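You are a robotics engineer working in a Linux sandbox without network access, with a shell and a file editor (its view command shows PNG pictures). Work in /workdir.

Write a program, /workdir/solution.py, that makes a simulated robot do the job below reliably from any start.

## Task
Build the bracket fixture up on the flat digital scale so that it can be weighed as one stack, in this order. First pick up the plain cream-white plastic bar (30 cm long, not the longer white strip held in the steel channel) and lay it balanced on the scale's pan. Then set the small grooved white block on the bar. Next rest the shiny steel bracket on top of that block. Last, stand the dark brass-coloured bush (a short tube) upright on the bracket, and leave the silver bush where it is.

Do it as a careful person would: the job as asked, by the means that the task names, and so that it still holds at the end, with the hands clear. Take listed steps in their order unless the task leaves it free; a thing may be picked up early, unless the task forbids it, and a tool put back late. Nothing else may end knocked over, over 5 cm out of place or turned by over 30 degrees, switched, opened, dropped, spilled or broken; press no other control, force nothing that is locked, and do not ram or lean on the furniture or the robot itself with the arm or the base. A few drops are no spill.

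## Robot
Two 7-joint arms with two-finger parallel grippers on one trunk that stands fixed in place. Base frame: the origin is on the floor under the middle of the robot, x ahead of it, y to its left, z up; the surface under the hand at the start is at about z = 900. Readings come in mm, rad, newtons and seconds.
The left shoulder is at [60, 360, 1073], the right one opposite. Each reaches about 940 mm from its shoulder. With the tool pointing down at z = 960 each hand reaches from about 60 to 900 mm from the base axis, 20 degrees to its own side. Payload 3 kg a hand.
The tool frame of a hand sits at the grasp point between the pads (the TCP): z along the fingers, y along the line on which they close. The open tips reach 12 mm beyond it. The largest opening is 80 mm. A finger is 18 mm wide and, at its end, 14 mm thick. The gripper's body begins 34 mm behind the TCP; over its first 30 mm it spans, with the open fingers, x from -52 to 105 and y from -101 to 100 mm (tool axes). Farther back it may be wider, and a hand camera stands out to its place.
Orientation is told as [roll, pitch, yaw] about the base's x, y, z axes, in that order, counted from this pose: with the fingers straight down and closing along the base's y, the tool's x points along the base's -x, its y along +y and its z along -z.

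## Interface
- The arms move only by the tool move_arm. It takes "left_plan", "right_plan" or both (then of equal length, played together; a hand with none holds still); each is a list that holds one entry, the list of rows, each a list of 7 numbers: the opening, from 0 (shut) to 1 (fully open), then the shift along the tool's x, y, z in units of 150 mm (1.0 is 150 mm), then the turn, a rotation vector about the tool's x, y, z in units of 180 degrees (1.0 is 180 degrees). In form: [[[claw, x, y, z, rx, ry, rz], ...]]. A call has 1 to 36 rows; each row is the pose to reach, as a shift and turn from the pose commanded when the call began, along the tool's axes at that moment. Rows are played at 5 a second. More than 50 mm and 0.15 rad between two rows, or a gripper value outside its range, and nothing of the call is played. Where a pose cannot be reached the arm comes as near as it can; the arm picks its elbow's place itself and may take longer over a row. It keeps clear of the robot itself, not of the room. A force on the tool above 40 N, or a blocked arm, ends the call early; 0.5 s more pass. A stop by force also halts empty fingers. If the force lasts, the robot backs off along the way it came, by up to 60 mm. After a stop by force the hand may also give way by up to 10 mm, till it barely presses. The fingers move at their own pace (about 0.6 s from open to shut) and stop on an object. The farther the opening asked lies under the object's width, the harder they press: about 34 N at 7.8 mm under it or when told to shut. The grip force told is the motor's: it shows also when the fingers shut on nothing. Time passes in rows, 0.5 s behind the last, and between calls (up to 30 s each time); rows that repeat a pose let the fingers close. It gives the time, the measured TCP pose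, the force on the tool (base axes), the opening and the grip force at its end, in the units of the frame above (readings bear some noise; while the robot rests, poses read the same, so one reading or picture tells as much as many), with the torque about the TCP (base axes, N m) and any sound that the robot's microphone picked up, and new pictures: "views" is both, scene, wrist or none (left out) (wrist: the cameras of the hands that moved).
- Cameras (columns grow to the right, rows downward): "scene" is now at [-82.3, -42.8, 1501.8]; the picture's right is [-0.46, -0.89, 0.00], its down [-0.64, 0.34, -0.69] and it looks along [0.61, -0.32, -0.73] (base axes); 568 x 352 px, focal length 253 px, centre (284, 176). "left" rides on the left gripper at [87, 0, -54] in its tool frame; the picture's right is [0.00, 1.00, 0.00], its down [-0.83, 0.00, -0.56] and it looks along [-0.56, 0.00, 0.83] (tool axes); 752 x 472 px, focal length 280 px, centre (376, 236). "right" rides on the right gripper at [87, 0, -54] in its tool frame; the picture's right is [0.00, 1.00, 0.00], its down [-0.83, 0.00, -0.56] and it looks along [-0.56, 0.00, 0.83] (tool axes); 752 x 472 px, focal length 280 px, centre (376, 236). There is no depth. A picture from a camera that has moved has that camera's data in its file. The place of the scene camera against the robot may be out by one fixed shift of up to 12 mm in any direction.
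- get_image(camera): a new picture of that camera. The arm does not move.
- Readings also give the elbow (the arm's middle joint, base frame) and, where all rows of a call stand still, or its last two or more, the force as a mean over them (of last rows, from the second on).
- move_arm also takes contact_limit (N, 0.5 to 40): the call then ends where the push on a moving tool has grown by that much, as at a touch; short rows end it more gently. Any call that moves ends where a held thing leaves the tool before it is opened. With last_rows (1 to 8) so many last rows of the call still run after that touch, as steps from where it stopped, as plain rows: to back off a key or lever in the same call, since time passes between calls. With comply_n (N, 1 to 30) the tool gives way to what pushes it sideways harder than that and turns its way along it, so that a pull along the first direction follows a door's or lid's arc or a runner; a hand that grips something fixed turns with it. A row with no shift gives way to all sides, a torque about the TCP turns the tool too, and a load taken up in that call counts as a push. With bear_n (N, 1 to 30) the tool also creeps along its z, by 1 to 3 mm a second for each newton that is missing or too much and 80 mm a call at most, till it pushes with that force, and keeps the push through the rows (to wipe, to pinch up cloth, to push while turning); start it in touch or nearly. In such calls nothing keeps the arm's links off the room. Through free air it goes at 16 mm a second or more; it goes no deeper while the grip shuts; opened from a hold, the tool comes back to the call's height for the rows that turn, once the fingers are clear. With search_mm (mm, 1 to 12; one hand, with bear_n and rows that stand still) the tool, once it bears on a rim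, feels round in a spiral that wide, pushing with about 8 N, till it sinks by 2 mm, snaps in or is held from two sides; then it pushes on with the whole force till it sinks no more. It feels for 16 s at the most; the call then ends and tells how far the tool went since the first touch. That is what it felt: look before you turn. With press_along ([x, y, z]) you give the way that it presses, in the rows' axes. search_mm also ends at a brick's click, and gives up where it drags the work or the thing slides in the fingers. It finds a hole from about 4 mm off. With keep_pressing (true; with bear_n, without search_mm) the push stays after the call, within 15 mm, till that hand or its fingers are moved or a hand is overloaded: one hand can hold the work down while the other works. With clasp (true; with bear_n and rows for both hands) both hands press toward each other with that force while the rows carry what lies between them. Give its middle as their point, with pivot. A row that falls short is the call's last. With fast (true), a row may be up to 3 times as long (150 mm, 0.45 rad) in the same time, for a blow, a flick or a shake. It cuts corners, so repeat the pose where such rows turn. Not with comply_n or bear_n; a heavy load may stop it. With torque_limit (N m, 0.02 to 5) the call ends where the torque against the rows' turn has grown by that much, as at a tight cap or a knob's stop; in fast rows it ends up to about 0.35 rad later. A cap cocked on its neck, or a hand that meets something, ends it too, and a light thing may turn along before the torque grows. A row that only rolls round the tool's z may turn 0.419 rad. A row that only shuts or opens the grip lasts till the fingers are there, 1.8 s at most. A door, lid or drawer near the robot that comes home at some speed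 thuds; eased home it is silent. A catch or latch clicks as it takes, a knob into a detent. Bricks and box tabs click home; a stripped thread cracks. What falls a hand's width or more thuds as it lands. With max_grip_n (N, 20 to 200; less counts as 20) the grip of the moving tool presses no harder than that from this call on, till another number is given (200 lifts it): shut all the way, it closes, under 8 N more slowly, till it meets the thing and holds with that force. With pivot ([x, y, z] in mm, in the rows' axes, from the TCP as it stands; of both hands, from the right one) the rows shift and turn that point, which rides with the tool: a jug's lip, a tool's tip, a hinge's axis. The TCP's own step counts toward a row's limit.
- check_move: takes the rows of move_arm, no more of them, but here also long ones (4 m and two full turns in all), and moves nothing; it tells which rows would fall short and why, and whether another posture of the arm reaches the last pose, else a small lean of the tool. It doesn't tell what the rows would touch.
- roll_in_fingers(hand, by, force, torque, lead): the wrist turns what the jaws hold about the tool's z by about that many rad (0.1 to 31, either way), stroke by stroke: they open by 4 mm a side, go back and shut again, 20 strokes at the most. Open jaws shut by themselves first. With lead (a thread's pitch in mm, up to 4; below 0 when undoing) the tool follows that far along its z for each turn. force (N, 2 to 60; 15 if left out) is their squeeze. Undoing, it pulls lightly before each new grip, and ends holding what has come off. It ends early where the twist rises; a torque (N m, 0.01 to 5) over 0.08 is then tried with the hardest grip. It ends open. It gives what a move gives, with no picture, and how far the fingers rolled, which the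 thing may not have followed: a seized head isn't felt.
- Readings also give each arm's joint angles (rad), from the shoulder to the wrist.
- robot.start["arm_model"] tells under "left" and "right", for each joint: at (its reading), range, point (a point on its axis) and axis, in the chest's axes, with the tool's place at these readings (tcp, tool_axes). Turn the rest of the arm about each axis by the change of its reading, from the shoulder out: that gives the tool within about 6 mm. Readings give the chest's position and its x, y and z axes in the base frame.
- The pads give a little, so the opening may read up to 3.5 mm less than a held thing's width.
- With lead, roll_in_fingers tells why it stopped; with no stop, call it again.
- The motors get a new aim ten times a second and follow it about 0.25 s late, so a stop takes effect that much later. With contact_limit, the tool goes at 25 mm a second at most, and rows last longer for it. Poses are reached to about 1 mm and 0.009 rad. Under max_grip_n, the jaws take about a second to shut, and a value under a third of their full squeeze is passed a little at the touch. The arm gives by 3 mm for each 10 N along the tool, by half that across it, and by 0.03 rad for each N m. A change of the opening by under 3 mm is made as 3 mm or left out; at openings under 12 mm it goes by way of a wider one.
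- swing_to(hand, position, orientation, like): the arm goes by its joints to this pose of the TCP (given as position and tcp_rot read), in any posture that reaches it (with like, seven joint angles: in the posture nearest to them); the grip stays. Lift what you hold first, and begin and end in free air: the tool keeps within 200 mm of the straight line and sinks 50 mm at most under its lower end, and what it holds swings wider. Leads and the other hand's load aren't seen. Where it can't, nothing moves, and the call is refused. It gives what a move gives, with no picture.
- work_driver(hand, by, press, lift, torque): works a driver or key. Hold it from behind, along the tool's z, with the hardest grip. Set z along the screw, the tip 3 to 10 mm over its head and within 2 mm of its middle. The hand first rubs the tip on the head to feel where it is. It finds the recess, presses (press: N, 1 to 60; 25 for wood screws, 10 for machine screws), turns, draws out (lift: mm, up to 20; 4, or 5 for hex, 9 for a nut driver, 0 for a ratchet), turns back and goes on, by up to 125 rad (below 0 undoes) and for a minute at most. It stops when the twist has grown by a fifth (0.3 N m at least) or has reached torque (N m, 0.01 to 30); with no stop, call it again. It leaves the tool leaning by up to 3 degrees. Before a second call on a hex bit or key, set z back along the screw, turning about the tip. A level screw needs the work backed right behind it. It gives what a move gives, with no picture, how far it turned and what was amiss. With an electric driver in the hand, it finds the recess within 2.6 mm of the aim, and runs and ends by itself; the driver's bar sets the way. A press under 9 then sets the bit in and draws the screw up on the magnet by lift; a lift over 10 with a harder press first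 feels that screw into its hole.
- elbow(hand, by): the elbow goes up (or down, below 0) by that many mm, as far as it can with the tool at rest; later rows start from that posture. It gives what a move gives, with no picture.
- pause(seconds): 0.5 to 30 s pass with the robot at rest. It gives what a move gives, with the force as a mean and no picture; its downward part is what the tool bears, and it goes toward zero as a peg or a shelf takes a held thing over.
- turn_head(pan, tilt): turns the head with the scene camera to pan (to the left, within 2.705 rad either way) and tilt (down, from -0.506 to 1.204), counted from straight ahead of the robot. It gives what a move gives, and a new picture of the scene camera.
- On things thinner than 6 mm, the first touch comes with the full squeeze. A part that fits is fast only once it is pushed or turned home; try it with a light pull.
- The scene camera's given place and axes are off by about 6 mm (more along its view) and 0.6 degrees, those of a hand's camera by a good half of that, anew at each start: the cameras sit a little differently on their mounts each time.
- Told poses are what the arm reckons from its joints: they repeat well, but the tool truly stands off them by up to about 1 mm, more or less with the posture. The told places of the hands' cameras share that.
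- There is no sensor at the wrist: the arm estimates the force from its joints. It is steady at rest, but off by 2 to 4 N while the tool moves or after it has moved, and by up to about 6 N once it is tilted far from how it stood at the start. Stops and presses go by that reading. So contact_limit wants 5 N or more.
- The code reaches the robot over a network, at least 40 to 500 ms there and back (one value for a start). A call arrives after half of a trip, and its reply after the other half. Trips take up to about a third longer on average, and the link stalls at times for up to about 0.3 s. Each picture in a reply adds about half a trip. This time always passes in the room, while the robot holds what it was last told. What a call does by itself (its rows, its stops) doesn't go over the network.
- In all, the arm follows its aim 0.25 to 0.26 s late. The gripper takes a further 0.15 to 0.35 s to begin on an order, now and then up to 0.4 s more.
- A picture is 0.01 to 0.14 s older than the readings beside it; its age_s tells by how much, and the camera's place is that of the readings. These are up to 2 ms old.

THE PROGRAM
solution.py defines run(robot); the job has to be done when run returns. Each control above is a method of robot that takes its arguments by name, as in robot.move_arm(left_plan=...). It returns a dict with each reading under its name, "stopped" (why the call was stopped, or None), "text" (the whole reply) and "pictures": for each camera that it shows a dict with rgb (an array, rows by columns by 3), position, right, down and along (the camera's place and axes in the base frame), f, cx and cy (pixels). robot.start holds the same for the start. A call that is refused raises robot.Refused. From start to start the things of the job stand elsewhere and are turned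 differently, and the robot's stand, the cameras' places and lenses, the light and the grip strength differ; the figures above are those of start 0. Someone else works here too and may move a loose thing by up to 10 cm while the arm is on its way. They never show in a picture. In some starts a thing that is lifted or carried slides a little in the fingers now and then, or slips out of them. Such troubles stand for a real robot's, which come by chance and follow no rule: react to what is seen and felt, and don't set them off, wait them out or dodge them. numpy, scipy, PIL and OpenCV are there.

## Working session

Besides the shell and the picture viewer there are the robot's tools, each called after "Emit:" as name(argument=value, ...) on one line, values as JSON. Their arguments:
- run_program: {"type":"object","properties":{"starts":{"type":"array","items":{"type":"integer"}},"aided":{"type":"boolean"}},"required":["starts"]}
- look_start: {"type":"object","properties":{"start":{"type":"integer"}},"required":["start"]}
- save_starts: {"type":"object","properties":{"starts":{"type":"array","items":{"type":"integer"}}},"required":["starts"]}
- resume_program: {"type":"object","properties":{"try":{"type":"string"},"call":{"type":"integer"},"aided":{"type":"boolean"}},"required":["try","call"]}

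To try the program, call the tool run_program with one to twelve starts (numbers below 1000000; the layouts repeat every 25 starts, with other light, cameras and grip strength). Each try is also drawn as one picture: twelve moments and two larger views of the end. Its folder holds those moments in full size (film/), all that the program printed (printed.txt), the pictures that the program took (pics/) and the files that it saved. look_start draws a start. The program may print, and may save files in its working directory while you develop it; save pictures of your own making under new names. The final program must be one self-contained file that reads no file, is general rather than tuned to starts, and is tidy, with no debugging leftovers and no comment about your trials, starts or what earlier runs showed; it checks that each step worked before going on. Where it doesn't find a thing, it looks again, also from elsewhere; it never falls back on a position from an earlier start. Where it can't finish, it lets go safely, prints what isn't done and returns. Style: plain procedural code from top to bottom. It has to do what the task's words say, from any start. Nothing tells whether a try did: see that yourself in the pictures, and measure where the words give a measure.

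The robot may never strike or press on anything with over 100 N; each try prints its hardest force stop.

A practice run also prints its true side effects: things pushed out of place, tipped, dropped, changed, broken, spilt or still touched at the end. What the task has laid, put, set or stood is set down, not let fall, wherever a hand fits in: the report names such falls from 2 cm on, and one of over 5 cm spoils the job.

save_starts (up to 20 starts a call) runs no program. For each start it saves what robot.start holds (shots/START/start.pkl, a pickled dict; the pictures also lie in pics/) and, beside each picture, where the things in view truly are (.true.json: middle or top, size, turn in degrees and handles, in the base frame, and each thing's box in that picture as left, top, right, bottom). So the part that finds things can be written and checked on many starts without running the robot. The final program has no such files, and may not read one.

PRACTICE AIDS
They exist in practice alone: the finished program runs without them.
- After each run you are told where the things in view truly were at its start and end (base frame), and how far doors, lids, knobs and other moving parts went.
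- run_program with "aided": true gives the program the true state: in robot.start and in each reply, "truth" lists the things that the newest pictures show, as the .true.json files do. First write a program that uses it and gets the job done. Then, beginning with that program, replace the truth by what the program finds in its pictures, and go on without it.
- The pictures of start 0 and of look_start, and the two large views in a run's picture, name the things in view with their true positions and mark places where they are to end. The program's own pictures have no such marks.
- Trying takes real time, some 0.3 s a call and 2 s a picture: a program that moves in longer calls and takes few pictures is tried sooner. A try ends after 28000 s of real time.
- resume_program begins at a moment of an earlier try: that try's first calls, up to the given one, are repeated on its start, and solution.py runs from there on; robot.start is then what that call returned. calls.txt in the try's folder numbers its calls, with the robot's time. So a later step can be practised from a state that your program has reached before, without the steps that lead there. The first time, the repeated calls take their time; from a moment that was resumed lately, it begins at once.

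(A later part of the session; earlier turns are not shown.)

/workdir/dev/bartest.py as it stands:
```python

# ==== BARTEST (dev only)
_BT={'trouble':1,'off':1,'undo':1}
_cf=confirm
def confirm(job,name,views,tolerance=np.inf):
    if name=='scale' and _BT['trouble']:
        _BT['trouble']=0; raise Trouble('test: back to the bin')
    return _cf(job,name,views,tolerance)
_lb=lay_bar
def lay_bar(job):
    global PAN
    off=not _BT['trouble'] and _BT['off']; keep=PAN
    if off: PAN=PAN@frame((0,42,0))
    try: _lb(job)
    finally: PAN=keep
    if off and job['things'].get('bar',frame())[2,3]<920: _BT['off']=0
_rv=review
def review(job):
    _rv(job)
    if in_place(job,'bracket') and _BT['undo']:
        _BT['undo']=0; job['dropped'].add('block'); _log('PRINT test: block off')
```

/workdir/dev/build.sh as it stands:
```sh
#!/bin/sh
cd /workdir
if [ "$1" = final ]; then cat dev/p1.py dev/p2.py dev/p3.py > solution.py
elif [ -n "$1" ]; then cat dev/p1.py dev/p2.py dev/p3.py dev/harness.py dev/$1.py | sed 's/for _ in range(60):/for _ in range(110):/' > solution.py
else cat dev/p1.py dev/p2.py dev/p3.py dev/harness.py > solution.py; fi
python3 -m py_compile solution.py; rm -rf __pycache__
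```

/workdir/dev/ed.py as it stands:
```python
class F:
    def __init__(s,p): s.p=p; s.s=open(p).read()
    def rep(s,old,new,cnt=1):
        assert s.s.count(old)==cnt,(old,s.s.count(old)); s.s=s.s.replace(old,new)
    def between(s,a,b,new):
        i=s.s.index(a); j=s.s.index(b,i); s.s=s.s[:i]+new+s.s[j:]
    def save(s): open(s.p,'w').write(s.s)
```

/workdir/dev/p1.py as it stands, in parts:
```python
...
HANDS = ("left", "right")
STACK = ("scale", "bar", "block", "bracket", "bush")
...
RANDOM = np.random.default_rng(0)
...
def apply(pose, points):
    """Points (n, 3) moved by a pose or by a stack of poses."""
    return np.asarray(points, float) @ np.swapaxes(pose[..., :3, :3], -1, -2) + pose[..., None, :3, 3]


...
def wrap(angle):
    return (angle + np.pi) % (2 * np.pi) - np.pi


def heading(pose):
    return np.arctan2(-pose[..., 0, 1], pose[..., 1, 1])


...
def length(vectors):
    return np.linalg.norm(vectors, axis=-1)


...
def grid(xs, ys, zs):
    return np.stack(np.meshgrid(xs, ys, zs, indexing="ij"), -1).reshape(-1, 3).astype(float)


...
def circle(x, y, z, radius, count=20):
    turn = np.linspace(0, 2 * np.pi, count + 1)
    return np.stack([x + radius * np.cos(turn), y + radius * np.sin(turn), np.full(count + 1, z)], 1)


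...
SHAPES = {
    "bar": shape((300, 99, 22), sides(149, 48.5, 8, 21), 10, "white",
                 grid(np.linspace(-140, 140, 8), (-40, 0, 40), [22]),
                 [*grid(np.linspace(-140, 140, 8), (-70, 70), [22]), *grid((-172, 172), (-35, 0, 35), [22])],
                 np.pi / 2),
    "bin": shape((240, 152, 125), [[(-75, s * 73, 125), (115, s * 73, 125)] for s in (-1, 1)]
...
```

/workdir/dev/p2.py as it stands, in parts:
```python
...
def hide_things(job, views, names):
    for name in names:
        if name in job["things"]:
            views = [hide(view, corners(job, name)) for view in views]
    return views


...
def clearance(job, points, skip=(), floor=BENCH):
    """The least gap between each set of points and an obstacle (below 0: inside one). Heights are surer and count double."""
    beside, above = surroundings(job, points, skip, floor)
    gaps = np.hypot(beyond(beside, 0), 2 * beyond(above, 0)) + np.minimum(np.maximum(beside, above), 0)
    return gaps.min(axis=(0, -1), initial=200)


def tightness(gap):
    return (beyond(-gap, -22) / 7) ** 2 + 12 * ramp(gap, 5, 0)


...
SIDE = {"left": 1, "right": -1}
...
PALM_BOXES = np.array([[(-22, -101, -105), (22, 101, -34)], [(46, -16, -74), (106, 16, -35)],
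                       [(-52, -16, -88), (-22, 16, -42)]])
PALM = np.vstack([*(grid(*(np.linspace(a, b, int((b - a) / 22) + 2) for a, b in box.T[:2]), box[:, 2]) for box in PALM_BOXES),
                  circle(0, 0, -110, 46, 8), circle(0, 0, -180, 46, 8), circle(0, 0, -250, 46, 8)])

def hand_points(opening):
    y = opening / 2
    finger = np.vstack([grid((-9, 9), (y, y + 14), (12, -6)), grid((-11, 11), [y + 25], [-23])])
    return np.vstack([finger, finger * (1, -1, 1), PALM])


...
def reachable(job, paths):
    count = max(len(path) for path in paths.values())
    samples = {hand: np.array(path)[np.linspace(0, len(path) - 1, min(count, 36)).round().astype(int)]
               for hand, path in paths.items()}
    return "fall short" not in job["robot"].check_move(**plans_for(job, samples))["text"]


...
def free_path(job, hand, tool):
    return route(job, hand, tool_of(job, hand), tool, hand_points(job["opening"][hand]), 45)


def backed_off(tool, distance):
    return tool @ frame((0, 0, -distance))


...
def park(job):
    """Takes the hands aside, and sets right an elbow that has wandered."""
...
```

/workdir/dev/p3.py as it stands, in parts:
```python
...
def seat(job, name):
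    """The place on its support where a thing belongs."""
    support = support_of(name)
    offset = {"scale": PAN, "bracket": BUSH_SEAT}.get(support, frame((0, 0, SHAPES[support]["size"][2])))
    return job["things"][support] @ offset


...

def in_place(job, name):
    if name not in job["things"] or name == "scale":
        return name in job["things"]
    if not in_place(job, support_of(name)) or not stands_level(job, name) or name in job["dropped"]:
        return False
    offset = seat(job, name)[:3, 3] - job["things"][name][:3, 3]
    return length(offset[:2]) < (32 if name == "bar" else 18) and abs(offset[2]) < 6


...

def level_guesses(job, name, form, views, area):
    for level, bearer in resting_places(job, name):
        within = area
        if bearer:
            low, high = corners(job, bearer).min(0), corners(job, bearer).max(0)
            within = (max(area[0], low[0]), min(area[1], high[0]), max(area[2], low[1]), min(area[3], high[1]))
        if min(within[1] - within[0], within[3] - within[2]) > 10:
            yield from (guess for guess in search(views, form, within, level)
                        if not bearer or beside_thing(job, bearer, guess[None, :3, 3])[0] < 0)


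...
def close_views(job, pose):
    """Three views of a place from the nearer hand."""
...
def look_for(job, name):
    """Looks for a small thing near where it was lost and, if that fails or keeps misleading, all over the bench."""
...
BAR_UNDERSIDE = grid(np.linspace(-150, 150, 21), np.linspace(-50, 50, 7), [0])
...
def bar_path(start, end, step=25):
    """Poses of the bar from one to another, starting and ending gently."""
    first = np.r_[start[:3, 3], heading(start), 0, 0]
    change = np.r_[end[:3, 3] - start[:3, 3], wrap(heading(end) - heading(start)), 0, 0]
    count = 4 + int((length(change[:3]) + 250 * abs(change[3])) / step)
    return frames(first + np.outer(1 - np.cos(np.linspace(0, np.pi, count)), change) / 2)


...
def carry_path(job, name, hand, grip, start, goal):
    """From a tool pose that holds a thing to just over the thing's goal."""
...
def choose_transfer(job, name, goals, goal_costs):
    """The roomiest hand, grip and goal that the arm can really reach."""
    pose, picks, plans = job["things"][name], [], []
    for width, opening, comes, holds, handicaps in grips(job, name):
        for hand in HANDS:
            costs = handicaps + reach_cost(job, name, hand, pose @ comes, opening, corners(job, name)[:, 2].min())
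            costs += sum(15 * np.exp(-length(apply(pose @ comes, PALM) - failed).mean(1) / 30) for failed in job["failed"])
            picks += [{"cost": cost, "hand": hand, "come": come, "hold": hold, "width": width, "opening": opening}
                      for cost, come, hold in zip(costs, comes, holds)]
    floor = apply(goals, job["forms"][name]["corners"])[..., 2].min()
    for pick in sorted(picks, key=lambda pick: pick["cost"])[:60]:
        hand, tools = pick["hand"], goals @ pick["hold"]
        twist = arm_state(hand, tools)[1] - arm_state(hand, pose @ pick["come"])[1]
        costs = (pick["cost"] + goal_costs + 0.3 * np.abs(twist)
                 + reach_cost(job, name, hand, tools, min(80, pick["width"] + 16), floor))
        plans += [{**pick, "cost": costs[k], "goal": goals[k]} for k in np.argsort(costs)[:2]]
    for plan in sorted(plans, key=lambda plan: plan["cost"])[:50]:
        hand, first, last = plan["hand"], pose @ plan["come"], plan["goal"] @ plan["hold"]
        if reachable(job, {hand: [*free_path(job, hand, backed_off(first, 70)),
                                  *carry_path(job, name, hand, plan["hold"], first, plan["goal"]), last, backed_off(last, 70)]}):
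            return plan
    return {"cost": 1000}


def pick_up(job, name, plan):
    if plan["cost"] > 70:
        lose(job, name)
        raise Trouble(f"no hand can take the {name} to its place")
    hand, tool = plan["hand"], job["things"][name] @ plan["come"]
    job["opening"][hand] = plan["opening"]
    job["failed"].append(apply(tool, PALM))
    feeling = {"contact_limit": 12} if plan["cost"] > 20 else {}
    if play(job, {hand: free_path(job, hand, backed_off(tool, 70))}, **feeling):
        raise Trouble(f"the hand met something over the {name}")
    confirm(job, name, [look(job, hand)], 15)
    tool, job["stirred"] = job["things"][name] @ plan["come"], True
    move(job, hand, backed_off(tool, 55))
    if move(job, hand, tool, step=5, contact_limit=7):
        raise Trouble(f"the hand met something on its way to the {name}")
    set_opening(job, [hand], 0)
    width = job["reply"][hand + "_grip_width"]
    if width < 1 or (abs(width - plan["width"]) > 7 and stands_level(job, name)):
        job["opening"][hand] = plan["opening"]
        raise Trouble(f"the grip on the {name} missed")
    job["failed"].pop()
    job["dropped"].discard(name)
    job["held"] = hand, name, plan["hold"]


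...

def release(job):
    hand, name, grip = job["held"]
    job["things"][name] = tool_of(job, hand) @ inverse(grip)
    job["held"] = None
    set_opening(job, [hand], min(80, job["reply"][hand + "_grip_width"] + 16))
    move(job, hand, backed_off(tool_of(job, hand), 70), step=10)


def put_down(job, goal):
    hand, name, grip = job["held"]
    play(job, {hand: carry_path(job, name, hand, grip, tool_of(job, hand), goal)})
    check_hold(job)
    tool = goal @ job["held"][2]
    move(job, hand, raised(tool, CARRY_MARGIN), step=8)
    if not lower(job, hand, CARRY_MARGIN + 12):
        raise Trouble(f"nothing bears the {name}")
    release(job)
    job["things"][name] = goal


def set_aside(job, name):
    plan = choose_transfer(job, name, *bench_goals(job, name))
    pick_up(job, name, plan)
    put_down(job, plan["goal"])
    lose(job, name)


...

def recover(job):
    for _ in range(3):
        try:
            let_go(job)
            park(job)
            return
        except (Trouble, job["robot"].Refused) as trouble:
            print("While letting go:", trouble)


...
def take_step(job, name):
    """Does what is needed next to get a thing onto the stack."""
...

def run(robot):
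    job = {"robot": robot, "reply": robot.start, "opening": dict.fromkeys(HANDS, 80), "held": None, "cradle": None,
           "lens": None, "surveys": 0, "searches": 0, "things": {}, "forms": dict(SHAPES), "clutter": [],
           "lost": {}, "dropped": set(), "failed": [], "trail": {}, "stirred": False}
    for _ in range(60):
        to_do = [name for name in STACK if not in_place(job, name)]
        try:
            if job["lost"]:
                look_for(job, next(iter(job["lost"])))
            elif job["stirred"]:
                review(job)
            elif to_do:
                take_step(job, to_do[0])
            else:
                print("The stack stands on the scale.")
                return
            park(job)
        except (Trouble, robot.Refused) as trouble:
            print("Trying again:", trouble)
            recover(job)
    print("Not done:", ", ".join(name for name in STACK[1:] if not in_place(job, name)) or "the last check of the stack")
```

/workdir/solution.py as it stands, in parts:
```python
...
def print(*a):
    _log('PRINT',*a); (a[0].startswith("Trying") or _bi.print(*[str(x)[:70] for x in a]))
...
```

```bash
cd /workdir && dev/build.sh final && wc -l solution.py && awk 'length>120{print FILENAME":"FNR": "length}' dev/p1.py dev/p2.py dev/p3.py | tr '\n' ' '; python3 - <<'EOF'
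import ast,re
s=open('/workdir/solution.py').read(); t=ast.parse(s)
names=[n.name for n in t.body if isinstance(n,(ast.FunctionDef,ast.ClassDef))]
for n in t.body:
    if isinstance(n,ast.Assign):
        names+= [x.id for tt in n.targets for x in ast.walk(tt) if isinstance(x,ast.Name)]
print([ (n,len(re.findall(r'\b'+n+r'\b',s))) for n in names if len(re.findall(r'\b'+n+r'\b',s))<=1])
print([n.name for n in t.body if isinstance(n,ast.FunctionDef) and not ast.get_docstring(n) and n.end_lineno-n.lineno>4])
EOF
python3 -m pyflakes solution.py 2>&1 | head; awk 'length>120' dev/p1.py dev/p2.py dev/p3.py
```

```text
1216 solution.py
dev/p2.py:61: 125 dev/p2.py:79: 126 dev/p2.py:101: 122 dev/p3.py:64: 123 dev/p3.py:194: 125 dev/p3.py:237: 122 dev/p3.py:378: 121 dev/p3.py:428: 123 dev/p3.py:441: 129 dev/p3.py:621: 121 []
['in_place', 'level_guesses', 'lay_bar', 'pick_up', 'release', 'put_down', 'recover', 'run']
python3.13: No module named pyflakes
    """The least gap between each set of points and an obstacle (below 0: inside one). Heights are surer and count double."""
PALM = np.vstack([*(grid(*(np.linspace(a, b, int((b - a) / 22) + 2) for a, b in box.T[:2]), box[:, 2]) for box in PALM_BOXES),
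    twist = SIDE[hand] * np.pi / 4 - np.arctan2(np.sum(out * tools[..., :3, 1], -1), -np.sum(out * tools[..., :3, 0], -1))
    numbers = np.r_[last[:2, 3], 0, heading(last), 0, 0] + RANDOM.uniform(-1, 1, (30000, 6)) * (100, 100, 8, 0.9, 0.7, 0.6)
    views = hide_things(job, close_views(job, seat(job, "bar")), set(job["things"]) - {"scale", *stacked}) if stacked else []
    cost = (2 * tightness(clearance(job, apply(goals, BAR_UNDERSIDE), ["bar"], pan[2, 3])) + 2 * tightness(key.max(1) - 6)
    """The cost of tool poses at a thing and on the way to it; between the bracket's walls the jaws must lie along it."""
            costs += sum(15 * np.exp(-length(apply(pose @ comes, PALM) - failed).mean(1) / 30) for failed in job["failed"])
                                  *carry_path(job, name, hand, plan["hold"], first, plan["goal"]), last, backed_off(last, 70)]}):
    print("Not done:", ", ".join(name for name in STACK[1:] if not in_place(job, name)) or "the last check of the stack")
```

```bash
cd /workdir && PYTHONDONTWRITEBYTECODE=1 PYTHONPATH=dev python3 - <<'EOF'
from ed import F
f=F('dev/p2.py')
f.rep('''    """The least gap between each set of points and an obstacle (below 0: inside one). Heights are surer and count double."""
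''','''    """The least gap between each set of points and an obstacle (below 0: inside). Gaps in height count double."""
''')
f.rep('''def tightness(gap):
''','''def tightness(gap):
    """A cost that grows as a gap closes."""
''')
f.between('PALM = np.vstack','def hand_points','''PALM = np.vstack([grid(*(np.linspace(a, b, int((b - a) / 22) + 2) for a, b in box.T[:2]), box[:, 2])
                  for box in PALM_BOXES] + [circle(0, 0, z, 46, 8) for z in (-110, -180, -250)])


''')
f.rep('''    twist = SIDE[hand] * np.pi / 4 - np.arctan2(np.sum(out * tools[..., :3, 1], -1), -np.sum(out * tools[..., :3, 0], -1))
''','''    out_x, out_y = (np.sum(out * tools[..., :3, k], -1) for k in (0, 1))
    twist = SIDE[hand] * np.pi / 4 - np.arctan2(out_y, -out_x)
''')
f.save()
f=F('dev/p3.py')
f.rep('''    numbers = np.r_[last[:2, 3], 0, heading(last), 0, 0] + RANDOM.uniform(-1, 1, (30000, 6)) * (100, 100, 8, 0.9, 0.7, 0.6)
''','''    scatter = RANDOM.uniform(-1, 1, (30000, 6)) * (100, 100, 8, 0.9, 0.7, 0.6)
    numbers = np.r_[last[:2, 3], 0, heading(last), 0, 0] + scatter
''')
f.rep('''    views = hide_things(job, close_views(job, seat(job, "bar")), set(job["things"]) - {"scale", *stacked}) if stacked else []
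''','''    views = close_views(job, seat(job, "bar")) if stacked else []
    views = hide_things(job, views, set(job["things"]) - {"scale", *stacked})
''')
f.between('''    cost = (2 * tightness(clearance(job, apply(goals, BAR_UNDERSIDE)''','''    first = np.r_[start''','''    room = clearance(job, apply(goals, BAR_UNDERSIDE), ["bar"], pan[2, 3])
    cost = (2 * tightness(room) + 2 * tightness(key.max(1) - 6) + (length(numbers[:, :3] - pan[:3, 3]) / 9) ** 2
            + np.abs(wrap(numbers[:, 3] - heading(start))))
''')
f.rep('''    """The cost of tool poses at a thing and on the way to it; between the bracket's walls the jaws must lie along it."""
''','''    """The cost of tool poses at a thing and on the way to it. Within the bracket the jaws must lie along it."""
''')
f.rep('''            costs += sum(15 * np.exp(-length(apply(pose @ comes, PALM) - failed).mean(1) / 30) for failed in job["failed"])
''','''            for palm in job["failed"]:
                costs += 15 * np.exp(-length(apply(pose @ comes, PALM) - palm).mean(1) / 30)
''')
f.between('''        if reachable(job, {hand: [*free_path(job, hand, backed_off(first''','''            return plan
''','''        there = free_path(job, hand, backed_off(first, 70))
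        onward = carry_path(job, name, hand, plan["hold"], first, plan["goal"])
        if reachable(job, {hand: [*there, *onward, last, backed_off(last, 70)]}):
''')
f.rep('''def in_place(job, name):
''','''def in_place(job, name):
    """Whether a thing and all under it are known to sit where they belong. One that fell there has to be set anew."""
''')
f.rep('''def level_guesses(job, name, form, views, area):
''','''def level_guesses(job, name, form, views, area):
    """The likeliest places of a thing on each surface within an area."""
''')
f.rep('''def lay_bar(job):
''','''def lay_bar(job):
    """Lifts the bar in the cradle of both hands and lays it on the pan."""
''')
f.rep('''def pick_up(job, name, plan):
''','''def pick_up(job, name, plan):
    """Goes over a thing, sees that it is still there, feels its way down and grips it."""
''')
f.rep('''def release(job):
''','''def release(job):
    """Opens the hand a little and draws it back."""
''')
f.rep('''def put_down(job, goal):
''','''def put_down(job, goal):
    """Carries the held thing over its goal, lowers it till it is borne, and lets go."""
''')
f.rep('''def set_aside(job, name):
''','''def set_aside(job, name):
    """Puts a thing on free bench, the right way up if it can; there it has to be found again."""
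''')
f.rep('''def recover(job):
''','''def recover(job):
    """Frees the hands and parks them."""
''')
i=f.s.index('def run(robot):')
f.s=f.s[:i]+'''def run(robot):
    job = {
        "robot": robot, "reply": robot.start, "opening": dict.fromkeys(HANDS, 80), "trail": {},
        "held": None,           # the hand, the thing, and the tool's pose in the thing's frame
        "cradle": None,         # each hand's spin while they bear the bar
        "lens": None,           # each hand camera's calibration
        "things": {},           # the poses that are known
        "forms": dict(SHAPES),  # whether each thing stands or lies toppled
        "lost": {},             # the last poses of things that have to be found again
        "dropped": set(),       # things that fell since they were last set down
        "failed": [],           # where the palm was in grips that didn't work
        "stirred": False,       # whether the stack has to be checked
        "clutter": [], "surveys": 0, "searches": 0,
    }
    for _ in range(60):
        to_do = [name for name in STACK if not in_place(job, name)]
        try:
            if job["lost"]:
                look_for(job, next(iter(job["lost"])))
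            elif job["stirred"]:
                review(job)
            elif to_do:
                take_step(job, to_do[0])
            else:
                print("The stack stands on the scale.")
                return
            park(job)
        except (Trouble, robot.Refused) as trouble:
            print("Trying again:", trouble)
            recover(job)
    undone = [f"placing the {name}" for name in STACK[1:] if not in_place(job, name)]
    print("Not done:", ", ".join(undone) or "the last check of the stack")
'''
f.save()
EOF
dev/build.sh && awk 'length>120' dev/p1.py dev/p2.py dev/p3.py; mkdir -p dev_bak4 && cp dev/p?.py dev_bak4/
```

```text
(no output)
```

Emit:
run_program(starts=[201,203,204,205,207,208,210,211,213,218,219,223])

```text
start 201: the program ran to its end; ended at 398 s after 167 calls; force stops 0; side effects: none; picture: runs/023_start201/film.png
truly, at the start (base frame, mm): white bar middle [460.0, -300.0, 1036.0], turned -90.0 degrees; parts scale pan top [488.0, -49.0, 918.0], turned -90.0 degrees; white nest block middle [691.0, 423.0, 913.0], turned -131.0 degrees; steel bracket middle [673.0, -328.0, 917.0], turned 68.0 degrees; brass bush middle [638.0, 105.0, 917.0], turned -57.0 degrees; parts bin middle [470.0, -300.0, 962.0], turned -90.0 degrees; blue reset button middle [695.0, -555.0, 977.0], slid to -0.0 (shut 0.0, open 4.0); green push button middle [695.0, -603.0, 977.0], slid to -0.0 (shut 0.0, open 4.0); steel bush middle [690.0, 41.0, 917.0], turned -90.0 degrees; yellow weld button middle [695.0, -651.0, 977.0], slid to -0.0 (shut 0.0, open 4.0)
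truly, at the end (base frame, mm): white bar middle [481.0, -52.0, 929.0], turned -15.0 degrees; parts scale pan top [488.0, -49.0, 918.0], turned -90.0 degrees; white nest block middle [481.0, -55.0, 953.0], turned 165.0 degrees; steel bracket middle [482.0, -57.0, 983.0], turned 89.0 degrees; brass bush middle [480.0, -48.0, 986.0], turned -59.0 degrees; parts bin middle [470.0, -300.0, 962.0], turned -90.0 degrees; blue reset button middle [695.0, -555.0, 977.0], slid to -0.0 (shut 0.0, open 4.0); green push button middle [695.0, -603.0, 977.0], slid to -0.0 (shut 0.0, open 4.0)
truly, parts that move: blue reset button slides from 0 (shut) to 4 (open) mm: -0 at the start, -0 to -0 on the way, -0 at the end; green push button slides from 0 (shut) to 4 (open) mm: -0 at the start, -0 to -0 on the way, -0 at the end; yellow weld button slides from 0 (shut) to 4 (open) mm: -0 at the start, -0 to -0 on the way, -0 at the end; parts scale tare button slides from 0 (shut) to 2 (open) mm: -0 at the start, -0 to -0 on the way, -0 at the end; white teach button slides from 0 (shut) to 4 (open) mm: -0 at the start, -0 to -0 on the way, -0 at the end; red main switch turns from 0 (shut) to 90 (open) degrees: 90 at the start, 90 to 90 on the way, 90 at the end; red emergency stop button slides from 0 (shut) to 8 (open) mm: 0 at the start, 0 to 0 on the way, 0 at the end; press ram slides from 0 (shut) to 62 (open) mm: -0 at the start, -0 to -0 on the way, -0 at the end
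The stack stands on the scale.

start 203: the program ran to its end; ended at 347 s after 143 calls; force stops 0; side effects: none; picture: runs/023_start203/film.png
truly, at the start (base frame, mm): white bar middle [460.0, -250.0, 1036.0], turned -90.0 degrees; parts scale pan top [488.0, 221.0, 918.0], turned -90.0 degrees; white nest block middle [776.0, 359.0, 913.0], turned 87.0 degrees; steel bracket middle [628.0, -59.0, 917.0], turned 83.0 degrees; brass bush middle [753.0, 455.0, 917.0], turned 61.0 degrees; parts bin middle [470.0, -250.0, 962.0], turned -90.0 degrees; parts scale middle [470.0, 221.0, 909.0], turned -90.0 degrees; steel bush middle [690.0, 311.0, 917.0], turned -90.0 degrees
truly, at the end (base frame, mm): white bar middle [489.0, 220.0, 929.0], turned -90.0 degrees; parts scale pan top [488.0, 221.0, 918.0], turned -90.0 degrees; white nest block middle [488.0, 218.0, 953.0], turned 89.0 degrees; steel bracket middle [486.0, 219.0, 983.0], turned 101.0 degrees; brass bush middle [484.0, 229.0, 986.0], turned 46.0 degrees; parts bin middle [470.0, -250.0, 962.0], turned -90.0 degrees; blue reset button middle [695.0, -505.0, 977.0], slid to -0.0 (shut 0.0, open 4.0); green push button middle [695.0, -553.0, 977.0], slid to -0.0 (shut 0.0, open 4.0); yellow weld button middle [695.0, -601.0, 977.0], slid to -0.0 (shut 0.0, open 4.0); parts scale middle [470.0, 221.0, 909.0], turned -90.0 degrees; white teach button middle [695.0, -649.0, 977.0], slid to -0.0 (shut 0.0, open 4.0)
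truly, parts that move: blue reset button slides from 0 (shut) to 4 (open) mm: -0 at the start, -0 to -0 on the way, -0 at the end; green push button slides from 0 (shut) to 4 (open) mm: -0 at the start, -0 to -0 on the way, -0 at the end; yellow weld button slides from 0 (shut) to 4 (open) mm: -0 at the start, -0 to -0 on the way, -0 at the end; parts scale tare button slides from 0 (shut) to 2 (open) mm: -0 at the start, -0 to -0 on the way, -0 at the end; white teach button slides from 0 (shut) to 4 (open) mm: -0 at the start, -0 to -0 on the way, -0 at the end; red main switch turns from 0 (shut) to 90 (open) degrees: 90 at the start, 90 to 90 on the way, 90 at the end; red emergency stop button slides from 0 (shut) to 8 (open) mm: 0 at the start, 0 to 0 on the way, 0 at the end
The stack stands on the scale.

start 204: the program ran to its end; ended at 269 s after 118 calls; force stops 0; side effects: none; picture: runs/023_start204/film.png
truly, at the start (base frame, mm): white bar middle [460.0, -300.0, 1036.0], turned -90.0 degrees; parts scale pan top [488.0, 160.0, 918.0], turned -90.0 degrees; white nest block middle [851.0, 386.0, 913.0], turned -101.0 degrees; steel bracket middle [782.0, -43.0, 917.0], turned -5.0 degrees; brass bush middle [665.0, 13.0, 917.0], turned -73.0 degrees; parts bin middle [470.0, -300.0, 962.0], turned -90.0 degrees; parts scale middle [470.0, 160.0, 909.0], turned -90.0 degrees; blue reset button middle [695.0, -555.0, 977.0], slid to -0.0 (shut 0.0, open 4.0); parts scale tare button middle [384.0, 105.0, 919.0], slid to -0.0 (shut 0.0, open 2.0); nut middle [908.0, -255.0, 918.0], turned -90.0 degrees; nut middle [908.0, -299.0, 918.0], turned -50.0 degrees; green push button middle [695.0, -603.0, 977.0], slid to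 -0.0 (shut 0.0, open 4.0); steel bush middle [690.0, 250.0, 917.0], turned -90.0 degrees; steel parts dish middle [923.0, -275.0, 921.0], turned -90.0 degrees; nut middle [932.0, -277.0, 918.0], turned -70.0 degrees
truly, at the end (base frame, mm): white bar middle [488.0, 159.0, 929.0], turned -90.0 degrees; white nest block middle [487.0, 160.0, 953.0], turned -90.0 degrees; steel bracket middle [486.0, 159.0, 983.0], turned 29.0 degrees; brass bush middle [495.0, 164.0, 986.0], turned -76.0 degrees; parts bin middle [470.0, -300.0, 962.0], turned -90.0 degrees; blue reset button middle [695.0, -555.0, 977.0], slid to -0.0 (shut 0.0, open 4.0); green push button middle [695.0, -603.0, 977.0], slid to -0.0 (shut 0.0, open 4.0); yellow weld button middle [695.0, -651.0, 977.0], slid to -0.0 (shut 0.0, open 4.0)
truly, parts that move: blue reset button slides from 0 (shut) to 4 (open) mm: -0 at the start, -0 to -0 on the way, -0 at the end; parts scale tare button slides from 0 (shut) to 2 (open) mm: -0 at the start, -0 to -0 on the way, -0 at the end; green push button slides from 0 (shut) to 4 (open) mm: -0 at the start, -0 to -0 on the way, -0 at the end; yellow weld button slides from 0 (shut) to 4 (open) mm: -0 at the start, -0 to -0 on the way, -0 at the end; white teach button slides from 0 (shut) to 4 (open) mm: -0 at the start, -0 to -0 on the way, -0 at the end; red main switch turns from 0 (shut) to 90 (open) degrees: 90 at the start, 90 to 90 on the way, 90 at the end; red emergency stop button slides from 0 (shut) to 8 (open) mm: 0 at the start, 0 to 0 on the way, 0 at the end
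The stack stands on the scale.

start 205: the program ran to its end; ended at 299 s after 115 calls; force stops 0; side effects: none; picture: runs/023_start205/film.png
truly, at the start (base frame, mm): white bar middle [410.0, -350.0, 1036.0], turned -90.0 degrees; parts scale pan top [438.0, 52.0, 918.0], turned -90.0 degrees; white nest block middle [670.0, 478.0, 913.0], turned -81.0 degrees; steel bracket middle [646.0, -259.0, 917.0], turned 76.0 degrees; brass bush middle [770.0, -87.0, 917.0], turned -89.0 degrees; parts bin middle [420.0, -350.0, 962.0], turned -90.0 degrees; steel bush middle [640.0, 142.0, 917.0], turned -90.0 degrees; blue reset button middle [645.0, -605.0, 977.0], slid to -0.0 (shut 0.0, open 4.0)
truly, at the end (base frame, mm): white bar middle [438.0, 51.0, 929.0], turned -90.0 degrees; parts scale pan top [438.0, 52.0, 918.0], turned -90.0 degrees; white nest block middle [436.0, 51.0, 953.0], turned -90.0 degrees; steel bracket middle [435.0, 49.0, 983.0], turned 120.0 degrees; brass bush middle [428.0, 55.0, 986.0], turned -60.0 degrees; parts bin middle [420.0, -350.0, 962.0], turned -90.0 degrees; blue reset button middle [645.0, -605.0, 977.0], slid to -0.0 (shut 0.0, open 4.0); sponge middle [600.0, 670.0, 916.0]; yellow weld button middle [645.0, -701.0, 977.0], slid to -0.0 (shut 0.0, open 4.0); white teach button middle [645.0, -749.0, 977.0], slid to -0.0 (shut 0.0, open 4.0)
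truly, parts that move: blue reset button slides from 0 (shut) to 4 (open) mm: -0 at the start, -0 to -0 on the way, -0 at the end; green push button slides from 0 (shut) to 4 (open) mm: -0 at the start, -0 to -0 on the way, -0 at the end; yellow weld button slides from 0 (shut) to 4 (open) mm: -0 at the start, -0 to -0 on the way, -0 at the end; white teach button slides from 0 (shut) to 4 (open) mm: -0 at the start, -0 to -0 on the way, -0 at the end; parts scale tare button slides from 0 (shut) to 2 (open) mm: -0 at the start, -0 to -0 on the way, -0 at the end; red main switch turns from 0 (shut) to 90 (open) degrees: 90 at the start, 90 to 90 on the way, 90 at the end; red emergency stop button slides from 0 (shut) to 8 (open) mm: 0 at the start, 0 to 0 on the way, 0 at the end
The stack stands on the scale.

start 207: the program ran to its end; ended at 307 s after 117 calls; force stops 0; side effects: none; picture: runs/023_start207/film.png
truly, at the start (base frame, mm): white bar middle [460.0, -250.0, 1036.0], turned -90.0 degrees; parts scale pan top [488.0, -50.0, 918.0], turned -90.0 degrees; white nest block middle [779.0, 216.0, 913.0], turned -37.0 degrees; steel bracket middle [705.0, -268.0, 917.0], turned 81.0 degrees; brass bush middle [550.0, 193.0, 917.0], turned 85.0 degrees; parts bin middle [470.0, -250.0, 962.0], turned -90.0 degrees; parts scale tare button middle [384.0, -105.0, 919.0], slid to -0.0 (shut 0.0, open 2.0); blue reset button middle [695.0, -505.0, 977.0], slid to -0.0 (shut 0.0, open 4.0); parts scale middle [470.0, -50.0, 909.0], turned -90.0 degrees; green push button middle [695.0, -553.0, 977.0], slid to -0.0 (shut 0.0, open 4.0); steel bush middle [690.0, 40.0, 917.0], turned -90.0 degrees; yellow weld button middle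 [695.0, -601.0, 977.0], slid to -0.0 (shut 0.0, open 4.0)
truly, at the end (base frame, mm): white bar middle [479.0, -50.0, 929.0], turned -15.0 degrees; white nest block middle [479.0, -50.0, 953.0], turned -30.0 degrees; steel bracket middle [478.0, -51.0, 983.0], turned 105.0 degrees; brass bush middle [476.0, -41.0, 986.0], turned 69.0 degrees; parts bin middle [470.0, -250.0, 962.0], turned -90.0 degrees; blue reset button middle [695.0, -505.0, 977.0], slid to -0.0 (shut 0.0, open 4.0); green push button middle [695.0, -553.0, 977.0], slid to -0.0 (shut 0.0, open 4.0); yellow weld button middle [695.0, -601.0, 977.0], slid to -0.0 (shut 0.0, open 4.0); white teach button middle [695.0, -649.0, 977.0], slid to -0.0 (shut 0.0, open 4.0)
truly, parts that move: parts scale tare button slides from 0 (shut) to 2 (open) mm: -0 at the start, -0 to -0 on the way, -0 at the end; blue reset button slides from 0 (shut) to 4 (open) mm: -0 at the start, -0 to -0 on the way, -0 at the end; green push button slides from 0 (shut) to 4 (open) mm: -0 at the start, -0 to -0 on the way, -0 at the end; yellow weld button slides from 0 (shut) to 4 (open) mm: -0 at the start, -0 to -0 on the way, -0 at the end; white teach button slides from 0 (shut) to 4 (open) mm: -0 at the start, -0 to -0 on the way, -0 at the end; red main switch turns from 0 (shut) to 90 (open) degrees: 90 at the start, 90 to 90 on the way, 90 at the end; red emergency stop button slides from 0 (shut) to 8 (open) mm: 0 at the start, 0 to 0 on the way, 0 at the end
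The stack stands on the scale.

start 208: the program ran to its end; ended at 262 s after 113 calls; force stops 0; side effects: none; picture: runs/023_start208/film.png
truly, at the start (base frame, mm): white bar middle [460.0, -250.0, 1036.0], turned -90.0 degrees; parts scale pan top [488.0, 212.0, 918.0], turned -90.0 degrees; white nest block middle [618.0, 476.0, 913.0], turned -171.0 degrees; steel bracket middle [843.0, 132.0, 917.0], turned -148.0 degrees; brass bush middle [792.0, 261.0, 917.0], turned -34.0 degrees; parts scale middle [470.0, 212.0, 909.0], turned -90.0 degrees; parts scale tare button middle [384.0, 157.0, 919.0], slid to -0.0 (shut 0.0, open 2.0); steel bush middle [690.0, 302.0, 917.0], turned -90.0 degrees; parts bin middle [470.0, -250.0, 962.0], turned -90.0 degrees
truly, at the end (base frame, mm): white bar middle [489.0, 212.0, 929.0], turned -90.0 degrees; white nest block middle [487.0, 213.0, 953.0], turned 89.0 degrees; steel bracket middle [488.0, 216.0, 983.0], turned -151.0 degrees; brass bush middle [480.0, 211.0, 986.0], turned -32.0 degrees; parts bin middle [470.0, -250.0, 962.0], turned -90.0 degrees; blue reset button middle [695.0, -505.0, 977.0], slid to -0.0 (shut 0.0, open 4.0); green push button middle [695.0, -553.0, 977.0], slid to -0.0 (shut 0.0, open 4.0); yellow weld button middle [695.0, -601.0, 977.0], slid to -0.0 (shut 0.0, open 4.0); parts scale middle [470.0, 212.0, 909.0], turned -90.0 degrees
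truly, parts that move: parts scale tare button slides from 0 (shut) to 2 (open) mm: -0 at the start, -0 to -0 on the way, -0 at the end; blue reset button slides from 0 (shut) to 4 (open) mm: -0 at the start, -0 to -0 on the way, -0 at the end; green push button slides from 0 (shut) to 4 (open) mm: -0 at the start, -0 to -0 on the way, -0 at the end; yellow weld button slides from 0 (shut) to 4 (open) mm: -0 at the start, -0 to -0 on the way, -0 at the end; white teach button slides from 0 (shut) to 4 (open) mm: -0 at the start, -0 to -0 on the way, -0 at the end; red main switch turns from 0 (shut) to 90 (open) degrees: 90 at the start, 90 to 90 on the way, 90 at the end; red emergency stop button slides from 0 (shut) to 8 (open) mm: 0 at the start, 0 to 0 on the way, 0 at the end
The stack stands on the scale.

start 210: the program ran to its end; ended at 400 s after 172 calls; force stops 0; side effects: none; picture: runs/023_start210/film.png
truly, at the start (base frame, mm): white bar middle [410.0, -250.0, 1036.0], turned -90.0 degrees; parts scale pan top [438.0, 197.0, 918.0], turned -90.0 degrees; white nest block middle [764.0, 240.0, 913.0], turned -156.0 degrees; steel bracket middle [759.0, 20.0, 917.0], turned 105.0 degrees; brass bush middle [625.0, 72.0, 917.0], turned 99.0 degrees; parts bin middle [420.0, -250.0, 962.0], turned -90.0 degrees; parts scale middle [420.0, 197.0, 909.0], turned -90.0 degrees; blue reset button middle [645.0, -505.0, 977.0], slid to -0.0 (shut 0.0, open 4.0); steel bush middle [640.0, 287.0, 917.0], turned -90.0 degrees; green push button middle [645.0, -553.0, 977.0], slid to -0.0 (shut 0.0, open 4.0); press ram middle [920.0, -520.0, 1120.0], slid to -0.0 (shut 0.0, open 62.0)
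truly, at the end (base frame, mm): white bar middle [439.0, 198.0, 929.0], turned -90.0 degrees; parts scale pan top [438.0, 197.0, 918.0], turned -90.0 degrees; white nest block middle [440.0, 200.0, 953.0], turned -90.0 degrees; steel bracket middle [439.0, 201.0, 983.0], turned 118.0 degrees; brass bush middle [435.0, 210.0, 986.0], turned 95.0 degrees; blue reset button middle [645.0, -505.0, 977.0], slid to -0.0 (shut 0.0, open 4.0); parts bin middle [420.0, -250.0, 962.0], turned -90.0 degrees; green push button middle [645.0, -553.0, 977.0], slid to -0.0 (shut 0.0, open 4.0); yellow weld button middle [645.0, -601.0, 977.0], slid to -0.0 (shut 0.0, open 4.0); red main switch middle [640.0, -725.0, 981.0], turned to 90.0 degrees (shut 0.0, open 90.0); parts scale middle [420.0, 197.0, 909.0], turned -90.0 degrees
truly, parts that move: blue reset button slides from 0 (shut) to 4 (open) mm: -0 at the start, -0 to -0 on the way, -0 at the end; green push button slides from 0 (shut) to 4 (open) mm: -0 at the start, -0 to -0 on the way, -0 at the end; press ram slides from 0 (shut) to 62 (open) mm: -0 at the start, -0 to -0 on the way, -0 at the end; yellow weld button slides from 0 (shut) to 4 (open) mm: -0 at the start, -0 to -0 on the way, -0 at the end; white teach button slides from 0 (shut) to 4 (open) mm: -0 at the start, -0 to -0 on the way, -0 at the end; red main switch turns from 0 (shut) to 90 (open) degrees: 90 at the start, 90 to 90 on the way, 90 at the end; parts scale tare button slides from 0 (shut) to 2 (open) mm: -0 at the start, -0 to -0 on the way, -0 at the end; red emergency stop button slides from 0 (shut) to 8 (open) mm: 0 at the start, 0 to 0 on the way, 0 at the end
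The stack stands on the scale.

start 211: the program ran to its end; ended at 302 s after 115 calls; force stops 0; side effects: none; picture: runs/023_start211/film.png
truly, at the start (base frame, mm): white bar middle [410.0, -300.0, 1036.0], turned -90.0 degrees; parts scale pan top [438.0, -116.0, 918.0], turned -90.0 degrees; white nest block middle [699.0, 297.0, 913.0], turned 89.0 degrees; steel bracket middle [670.0, -385.0, 917.0], turned -46.0 degrees; brass bush middle [771.0, 39.0, 917.0], turned 135.0 degrees; parts bin middle [420.0, -300.0, 962.0], turned -90.0 degrees; steel bush middle [640.0, -26.0, 917.0], turned -90.0 degrees; parts scale tare button middle [334.0, -171.0, 919.0], slid to -0.0 (shut 0.0, open 2.0); parts scale middle [420.0, -116.0, 909.0], turned -90.0 degrees; blue reset button middle [645.0, -555.0, 977.0], slid to -0.0 (shut 0.0, open 4.0); green push button middle [645.0, -603.0, 977.0], slid to -0.0 (shut 0.0, open 4.0)
truly, at the end (base frame, mm): white bar middle [431.0, -117.0, 929.0], turned -15.0 degrees; white nest block middle [431.0, -115.0, 953.0], turned 45.0 degrees; steel bracket middle [430.0, -115.0, 983.0], turned 44.0 degrees; brass bush middle [440.0, -109.0, 986.0], turned 125.0 degrees; parts bin middle [420.0, -300.0, 962.0], turned -90.0 degrees; blue reset button middle [645.0, -555.0, 977.0], slid to -0.0 (shut 0.0, open 4.0); green push button middle [645.0, -603.0, 977.0], slid to -0.0 (shut 0.0, open 4.0); yellow weld button middle [645.0, -651.0, 977.0], slid to -0.0 (shut 0.0, open 4.0); white teach button middle [645.0, -699.0, 977.0], slid to -0.0 (shut 0.0, open 4.0); sponge middle [600.0, 720.0, 916.0]; parts scale tare button middle [334.0, -171.0, 919.0], slid to -0.0 (shut 0.0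, open 2.0)
truly, parts that move: parts scale tare button slides from 0 (shut) to 2 (open) mm: -0 at the start, -0 to -0 on the way, -0 at the end; blue reset button slides from 0 (shut) to 4 (open) mm: -0 at the start, -0 to -0 on the way, -0 at the end; green push button slides from 0 (shut) to 4 (open) mm: -0 at the start, -0 to -0 on the way, -0 at the end; yellow weld button slides from 0 (shut) to 4 (open) mm: -0 at the start, -0 to -0 on the way, -0 at the end; white teach button slides from 0 (shut) to 4 (open) mm: -0 at the start, -0 to -0 on the way, -0 at the end; red main switch turns from 0 (shut) to 90 (open) degrees: 90 at the start, 90 to 90 on the way, 90 at the end; red emergency stop button slides from 0 (shut) to 8 (open) mm: 0 at the start, 0 to 0 on the way, 0 at the end
The stack stands on the scale.

start 213: the program ran to its end; ended at 288 s after 114 calls; force stops 0; side effects: none; picture: runs/023_start213/film.png
truly, at the start (base frame, mm): white bar middle [460.0, -400.0, 1036.0], turned -90.0 degrees; parts scale pan top [488.0, 88.0, 918.0], turned -90.0 degrees; white nest block middle [718.0, 395.0, 913.0], turned -54.0 degrees; steel bracket middle [545.0, -117.0, 917.0], turned -98.0 degrees; brass bush middle [603.0, 345.0, 917.0], turned 154.0 degrees; steel bush middle [690.0, 178.0, 917.0], turned -90.0 degrees; parts bin middle [470.0, -400.0, 962.0], turned -90.0 degrees; parts scale middle [470.0, 88.0, 909.0], turned -90.0 degrees; nut middle [908.0, -355.0, 918.0], turned -90.0 degrees; nut middle [908.0, -399.0, 918.0], turned -50.0 degrees; steel parts dish middle [923.0, -375.0, 921.0], turned -90.0 degrees; nut middle [932.0, -377.0, 918.0], turned -70.0 degrees
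truly, at the end (base frame, mm): white bar middle [480.0, 88.0, 929.0], turned -105.0 degrees; white nest block middle [480.0, 88.0, 953.0], turned -105.0 degrees; steel bracket middle [480.0, 89.0, 983.0], turned -76.0 degrees; brass bush middle [482.0, 78.0, 986.0], turned 110.0 degrees; parts bin middle [470.0, -400.0, 962.0], turned -90.0 degrees; sponge middle [650.0, 620.0, 916.0]; blue reset button middle [695.0, -655.0, 977.0], slid to -0.0 (shut 0.0, open 4.0)
truly, parts that move: blue reset button slides from 0 (shut) to 4 (open) mm: -0 at the start, -0 to -0 on the way, -0 at the end; parts scale tare button slides from 0 (shut) to 2 (open) mm: -0 at the start, -0 to -0 on the way, -0 at the end; green push button slides from 0 (shut) to 4 (open) mm: -0 at the start, -0 to -0 on the way, -0 at the end; yellow weld button slides from 0 (shut) to 4 (open) mm: -0 at the start, -0 to -0 on the way, -0 at the end; white teach button slides from 0 (shut) to 4 (open) mm: -0 at the start, -0 to -0 on the way, -0 at the end; red emergency stop button slides from 0 (shut) to 8 (open) mm: 0 at the start, 0 to 0 on the way, 0 at the end
The stack stands on the scale.

start 218: the program ran to its end; ended at 297 s after 116 calls; force stops 0; side effects: none; picture: runs/023_start218/film.png
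truly, at the start (base frame, mm): white bar middle [460.0, -350.0, 1036.0], turned -90.0 degrees; parts scale pan top [488.0, -154.0, 918.0], turned -90.0 degrees; white nest block middle [762.0, 271.0, 913.0], turned -164.0 degrees; steel bracket middle [826.0, -136.0, 917.0], turned -128.0 degrees; brass bush middle [644.0, -60.0, 917.0], turned 162.0 degrees; parts bin middle [470.0, -350.0, 962.0], turned -90.0 degrees; parts scale tare button middle [384.0, -209.0, 919.0], slid to -0.0 (shut 0.0, open 2.0); parts scale middle [470.0, -154.0, 909.0], turned -90.0 degrees; steel bush middle [690.0, -64.0, 917.0], turned -90.0 degrees
truly, at the end (base frame, mm): white bar middle [482.0, -153.0, 929.0], turned -15.0 degrees; parts scale pan top [488.0, -154.0, 918.0], turned -90.0 degrees; white nest block middle [483.0, -149.0, 953.0], turned 149.0 degrees; steel bracket middle [486.0, -149.0, 983.0], turned 178.0 degrees; brass bush middle [476.0, -145.0, 986.0], turned 70.0 degrees; parts bin middle [470.0, -350.0, 962.0], turned -90.0 degrees; parts scale tare button middle [384.0, -209.0, 919.0], slid to -0.0 (shut 0.0, open 2.0); blue reset button middle [695.0, -605.0, 977.0], slid to -0.0 (shut 0.0, open 4.0); green push button middle [695.0, -653.0, 977.0], slid to -0.0 (shut 0.0, open 4.0); sponge middle [650.0, 670.0, 916.0]
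truly, parts that move: parts scale tare button slides from 0 (shut) to 2 (open) mm: -0 at the start, -0 to -0 on the way, -0 at the end; blue reset button slides from 0 (shut) to 4 (open) mm: -0 at the start, -0 to -0 on the way, -0 at the end; green push button slides from 0 (shut) to 4 (open) mm: -0 at the start, -0 to -0 on the way, -0 at the end; yellow weld button slides from 0 (shut) to 4 (open) mm: -0 at the start, -0 to -0 on the way, -0 at the end; white teach button slides from 0 (shut) to 4 (open) mm: -0 at the start, -0 to -0 on the way, -0 at the end; red main switch turns from 0 (shut) to 90 (open) degrees: 90 at the start, 90 to 90 on the way, 90 at the end; red emergency stop button slides from 0 (shut) to 8 (open) mm: 0 at the start, 0 to 0 on the way, 0 at the end
The stack stands on the scale.

start 219: the program ran to its end; ended at 442 s after 179 calls; force stops 0; side effects: none; picture: runs/023_start219/film.png
truly, at the start (base frame, mm): white bar middle [460.0, -350.0, 1036.0], turned -90.0 degrees; parts scale pan top [488.0, -103.0, 918.0], turned -90.0 degrees; white nest block middle [772.0, 161.0, 913.0], turned 98.0 degrees; steel bracket middle [786.0, -355.0, 917.0], turned -94.0 degrees; brass bush middle [616.0, -195.0, 917.0], turned 30.0 degrees; parts bin middle [470.0, -350.0, 962.0], turned -90.0 degrees; parts scale middle [470.0, -103.0, 909.0], turned -90.0 degrees; parts scale tare button middle [384.0, -158.0, 919.0], slid to -0.0 (shut 0.0, open 2.0); blue reset button middle [695.0, -605.0, 977.0], slid to -0.0 (shut 0.0, open 4.0); steel bush middle [690.0, -13.0, 917.0], turned -90.0 degrees
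truly, at the end (base frame, mm): white bar middle [481.0, -88.0, 929.0], turned -7.0 degrees; parts scale pan top [488.0, -103.0, 918.0], turned -90.0 degrees; white nest block middle [481.0, -88.0, 953.0], turned 8.0 degrees; steel bracket middle [484.0, -88.0, 983.0], turned -68.0 degrees; brass bush middle [487.0, -98.0, 986.0], turned -69.0 degrees; parts bin middle [470.0, -350.0, 962.0], turned -90.0 degrees; blue reset button middle [695.0, -605.0, 977.0], slid to -0.0 (shut 0.0, open 4.0); green push button middle [695.0, -653.0, 977.0], slid to -0.0 (shut 0.0, open 4.0)
truly, parts that move: parts scale tare button slides from 0 (shut) to 2 (open) mm: -0 at the start, -0 to -0 on the way, -0 at the end; blue reset button slides from 0 (shut) to 4 (open) mm: -0 at the start, -0 to -0 on the way, -0 at the end; green push button slides from 0 (shut) to 4 (open) mm: -0 at the start, -0 to -0 on the way, -0 at the end; yellow weld button slides from 0 (shut) to 4 (open) mm: -0 at the start, -0 to -0 on the way, -0 at the end; white teach button slides from 0 (shut) to 4 (open) mm: -0 at the start, -0 to -0 on the way, -0 at the end; red main switch turns from 0 (shut) to 90 (open) degrees: 90 at the start, 90 to 90 on the way, 90 at the end; red emergency stop button slides from 0 (shut) to 8 (open) mm: 0 at the start, 0 to 0 on the way, 0 at the end; press ram slides from 0 (shut) to 62 (open) mm: -0 at the start, -0 to -0 on the way, -0 at the end
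The stack stands on the scale.

start 223: the program ran to its end; ended at 394 s after 175 calls; force stops 0; side effects: none; picture: runs/023_start223/film.png
truly, at the start (base frame, mm): white bar middle [460.0, -300.0, 1036.0], turned -90.0 degrees; parts scale pan top [488.0, 79.0, 918.0], turned -90.0 degrees; white nest block middle [851.0, 418.0, 913.0], turned 171.0 degrees; steel bracket middle [555.0, -83.0, 917.0], turned -2.0 degrees; brass bush middle [807.0, 262.0, 917.0], turned 167.0 degrees; steel bush middle [690.0, 169.0, 917.0], turned -90.0 degrees; parts scale middle [470.0, 79.0, 909.0], turned -90.0 degrees; parts bin middle [470.0, -300.0, 962.0], turned -90.0 degrees; parts scale tare button middle [384.0, 24.0, 919.0], slid to -0.0 (shut 0.0, open 2.0)
truly, at the end (base frame, mm): white bar middle [491.0, 71.0, 929.0], turned -75.0 degrees; white nest block middle [491.0, 71.0, 953.0], turned 105.0 degrees; steel bracket middle [487.0, 72.0, 983.0], turned -5.0 degrees; brass bush middle [498.0, 71.0, 986.0], turned 132.0 degrees; parts bin middle [470.0, -300.0, 962.0], turned -90.0 degrees; blue reset button middle [695.0, -555.0, 977.0], slid to -0.0 (shut 0.0, open 4.0); green push button middle [695.0, -603.0, 977.0], slid to -0.0 (shut 0.0, open 4.0); yellow weld button middle [695.0, -651.0, 977.0], slid to -0.0 (shut 0.0, open 4.0)
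truly, parts that move: parts scale tare button slides from 0 (shut) to 2 (open) mm: -0 at the start, -0 to -0 on the way, -0 at the end; blue reset button slides from 0 (shut) to 4 (open) mm: -0 at the start, -0 to -0 on the way, -0 at the end; green push button slides from 0 (shut) to 4 (open) mm: -0 at the start, -0 to -0 on the way, -0 at the end; yellow weld button slides from 0 (shut) to 4 (open) mm: -0 at the start, -0 to -0 on the way, -0 at the end; white teach button slides from 0 (shut) to 4 (open) mm: -0 at the start, -0 to -0 on the way, -0 at the end; red main switch turns from 0 (shut) to 90 (open) degrees: 90 at the start, 90 to 90 on the way, 90 at the end; red emergency stop button slides from 0 (shut) to 8 (open) mm: 0 at the start, 0 to 0 on the way, 0 at the end
The stack stands on the scale.
```

```bash
cd /workdir; python3 dev/ev.py $(cd runs; ls -d 023_*) | grep -v -E "^$|stack stands" | tr '\n' ' ' | sed 's/== /\n/g' | cut -c1-200; grep -h "find" runs/023_*/log.txt | grep -v "^\[1[0-9] " | sed -E 's/^\[[0-9]+ [0-9]+s\] find //; s/ \(.*\) :: L?\([^)]*\) / /; s/ \|.*//' | awk '{split($3,a,"/"); if(!($1 in m)||a[1]<m[$1])m[$1]=a[1]; if(!($1 in c)||a[2]<c[$1])c[$1]=a[2]} END{for(k in m) print k,m[k],c[k]}'
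```

```text
023_start201 47 ! the block isn't where it was  97 ! SLIP -> bracket(671,-322,900 y64 t0) None  
023_start203 48 ! the grip on the block missed  62 ! the block isn't where it was  
023_start204 
023_start205 
023_start207 
023_start208 
023_start210 74 ! SLIP -> bracket(738,87,900 y102 t0) None  104 ! SLIP -> bracket(648,119,900 y124 t0) None  
023_start211 
023_start213 
023_start218 
023_start219 76 ! SLIP -> bracket(777,-251,900 y-93 t0) None  107 ! SLIP -> bracket(685,-207,900 y-91 t0) None  
023_start223 107 ! SLIP -> bracket(540,359,900 y28 t0) None  
block 0.29 0.24
bush 0.41 0.37
scale 0.39 0.32
bracket 0.28 0.67
bar 0.45 0.74
```

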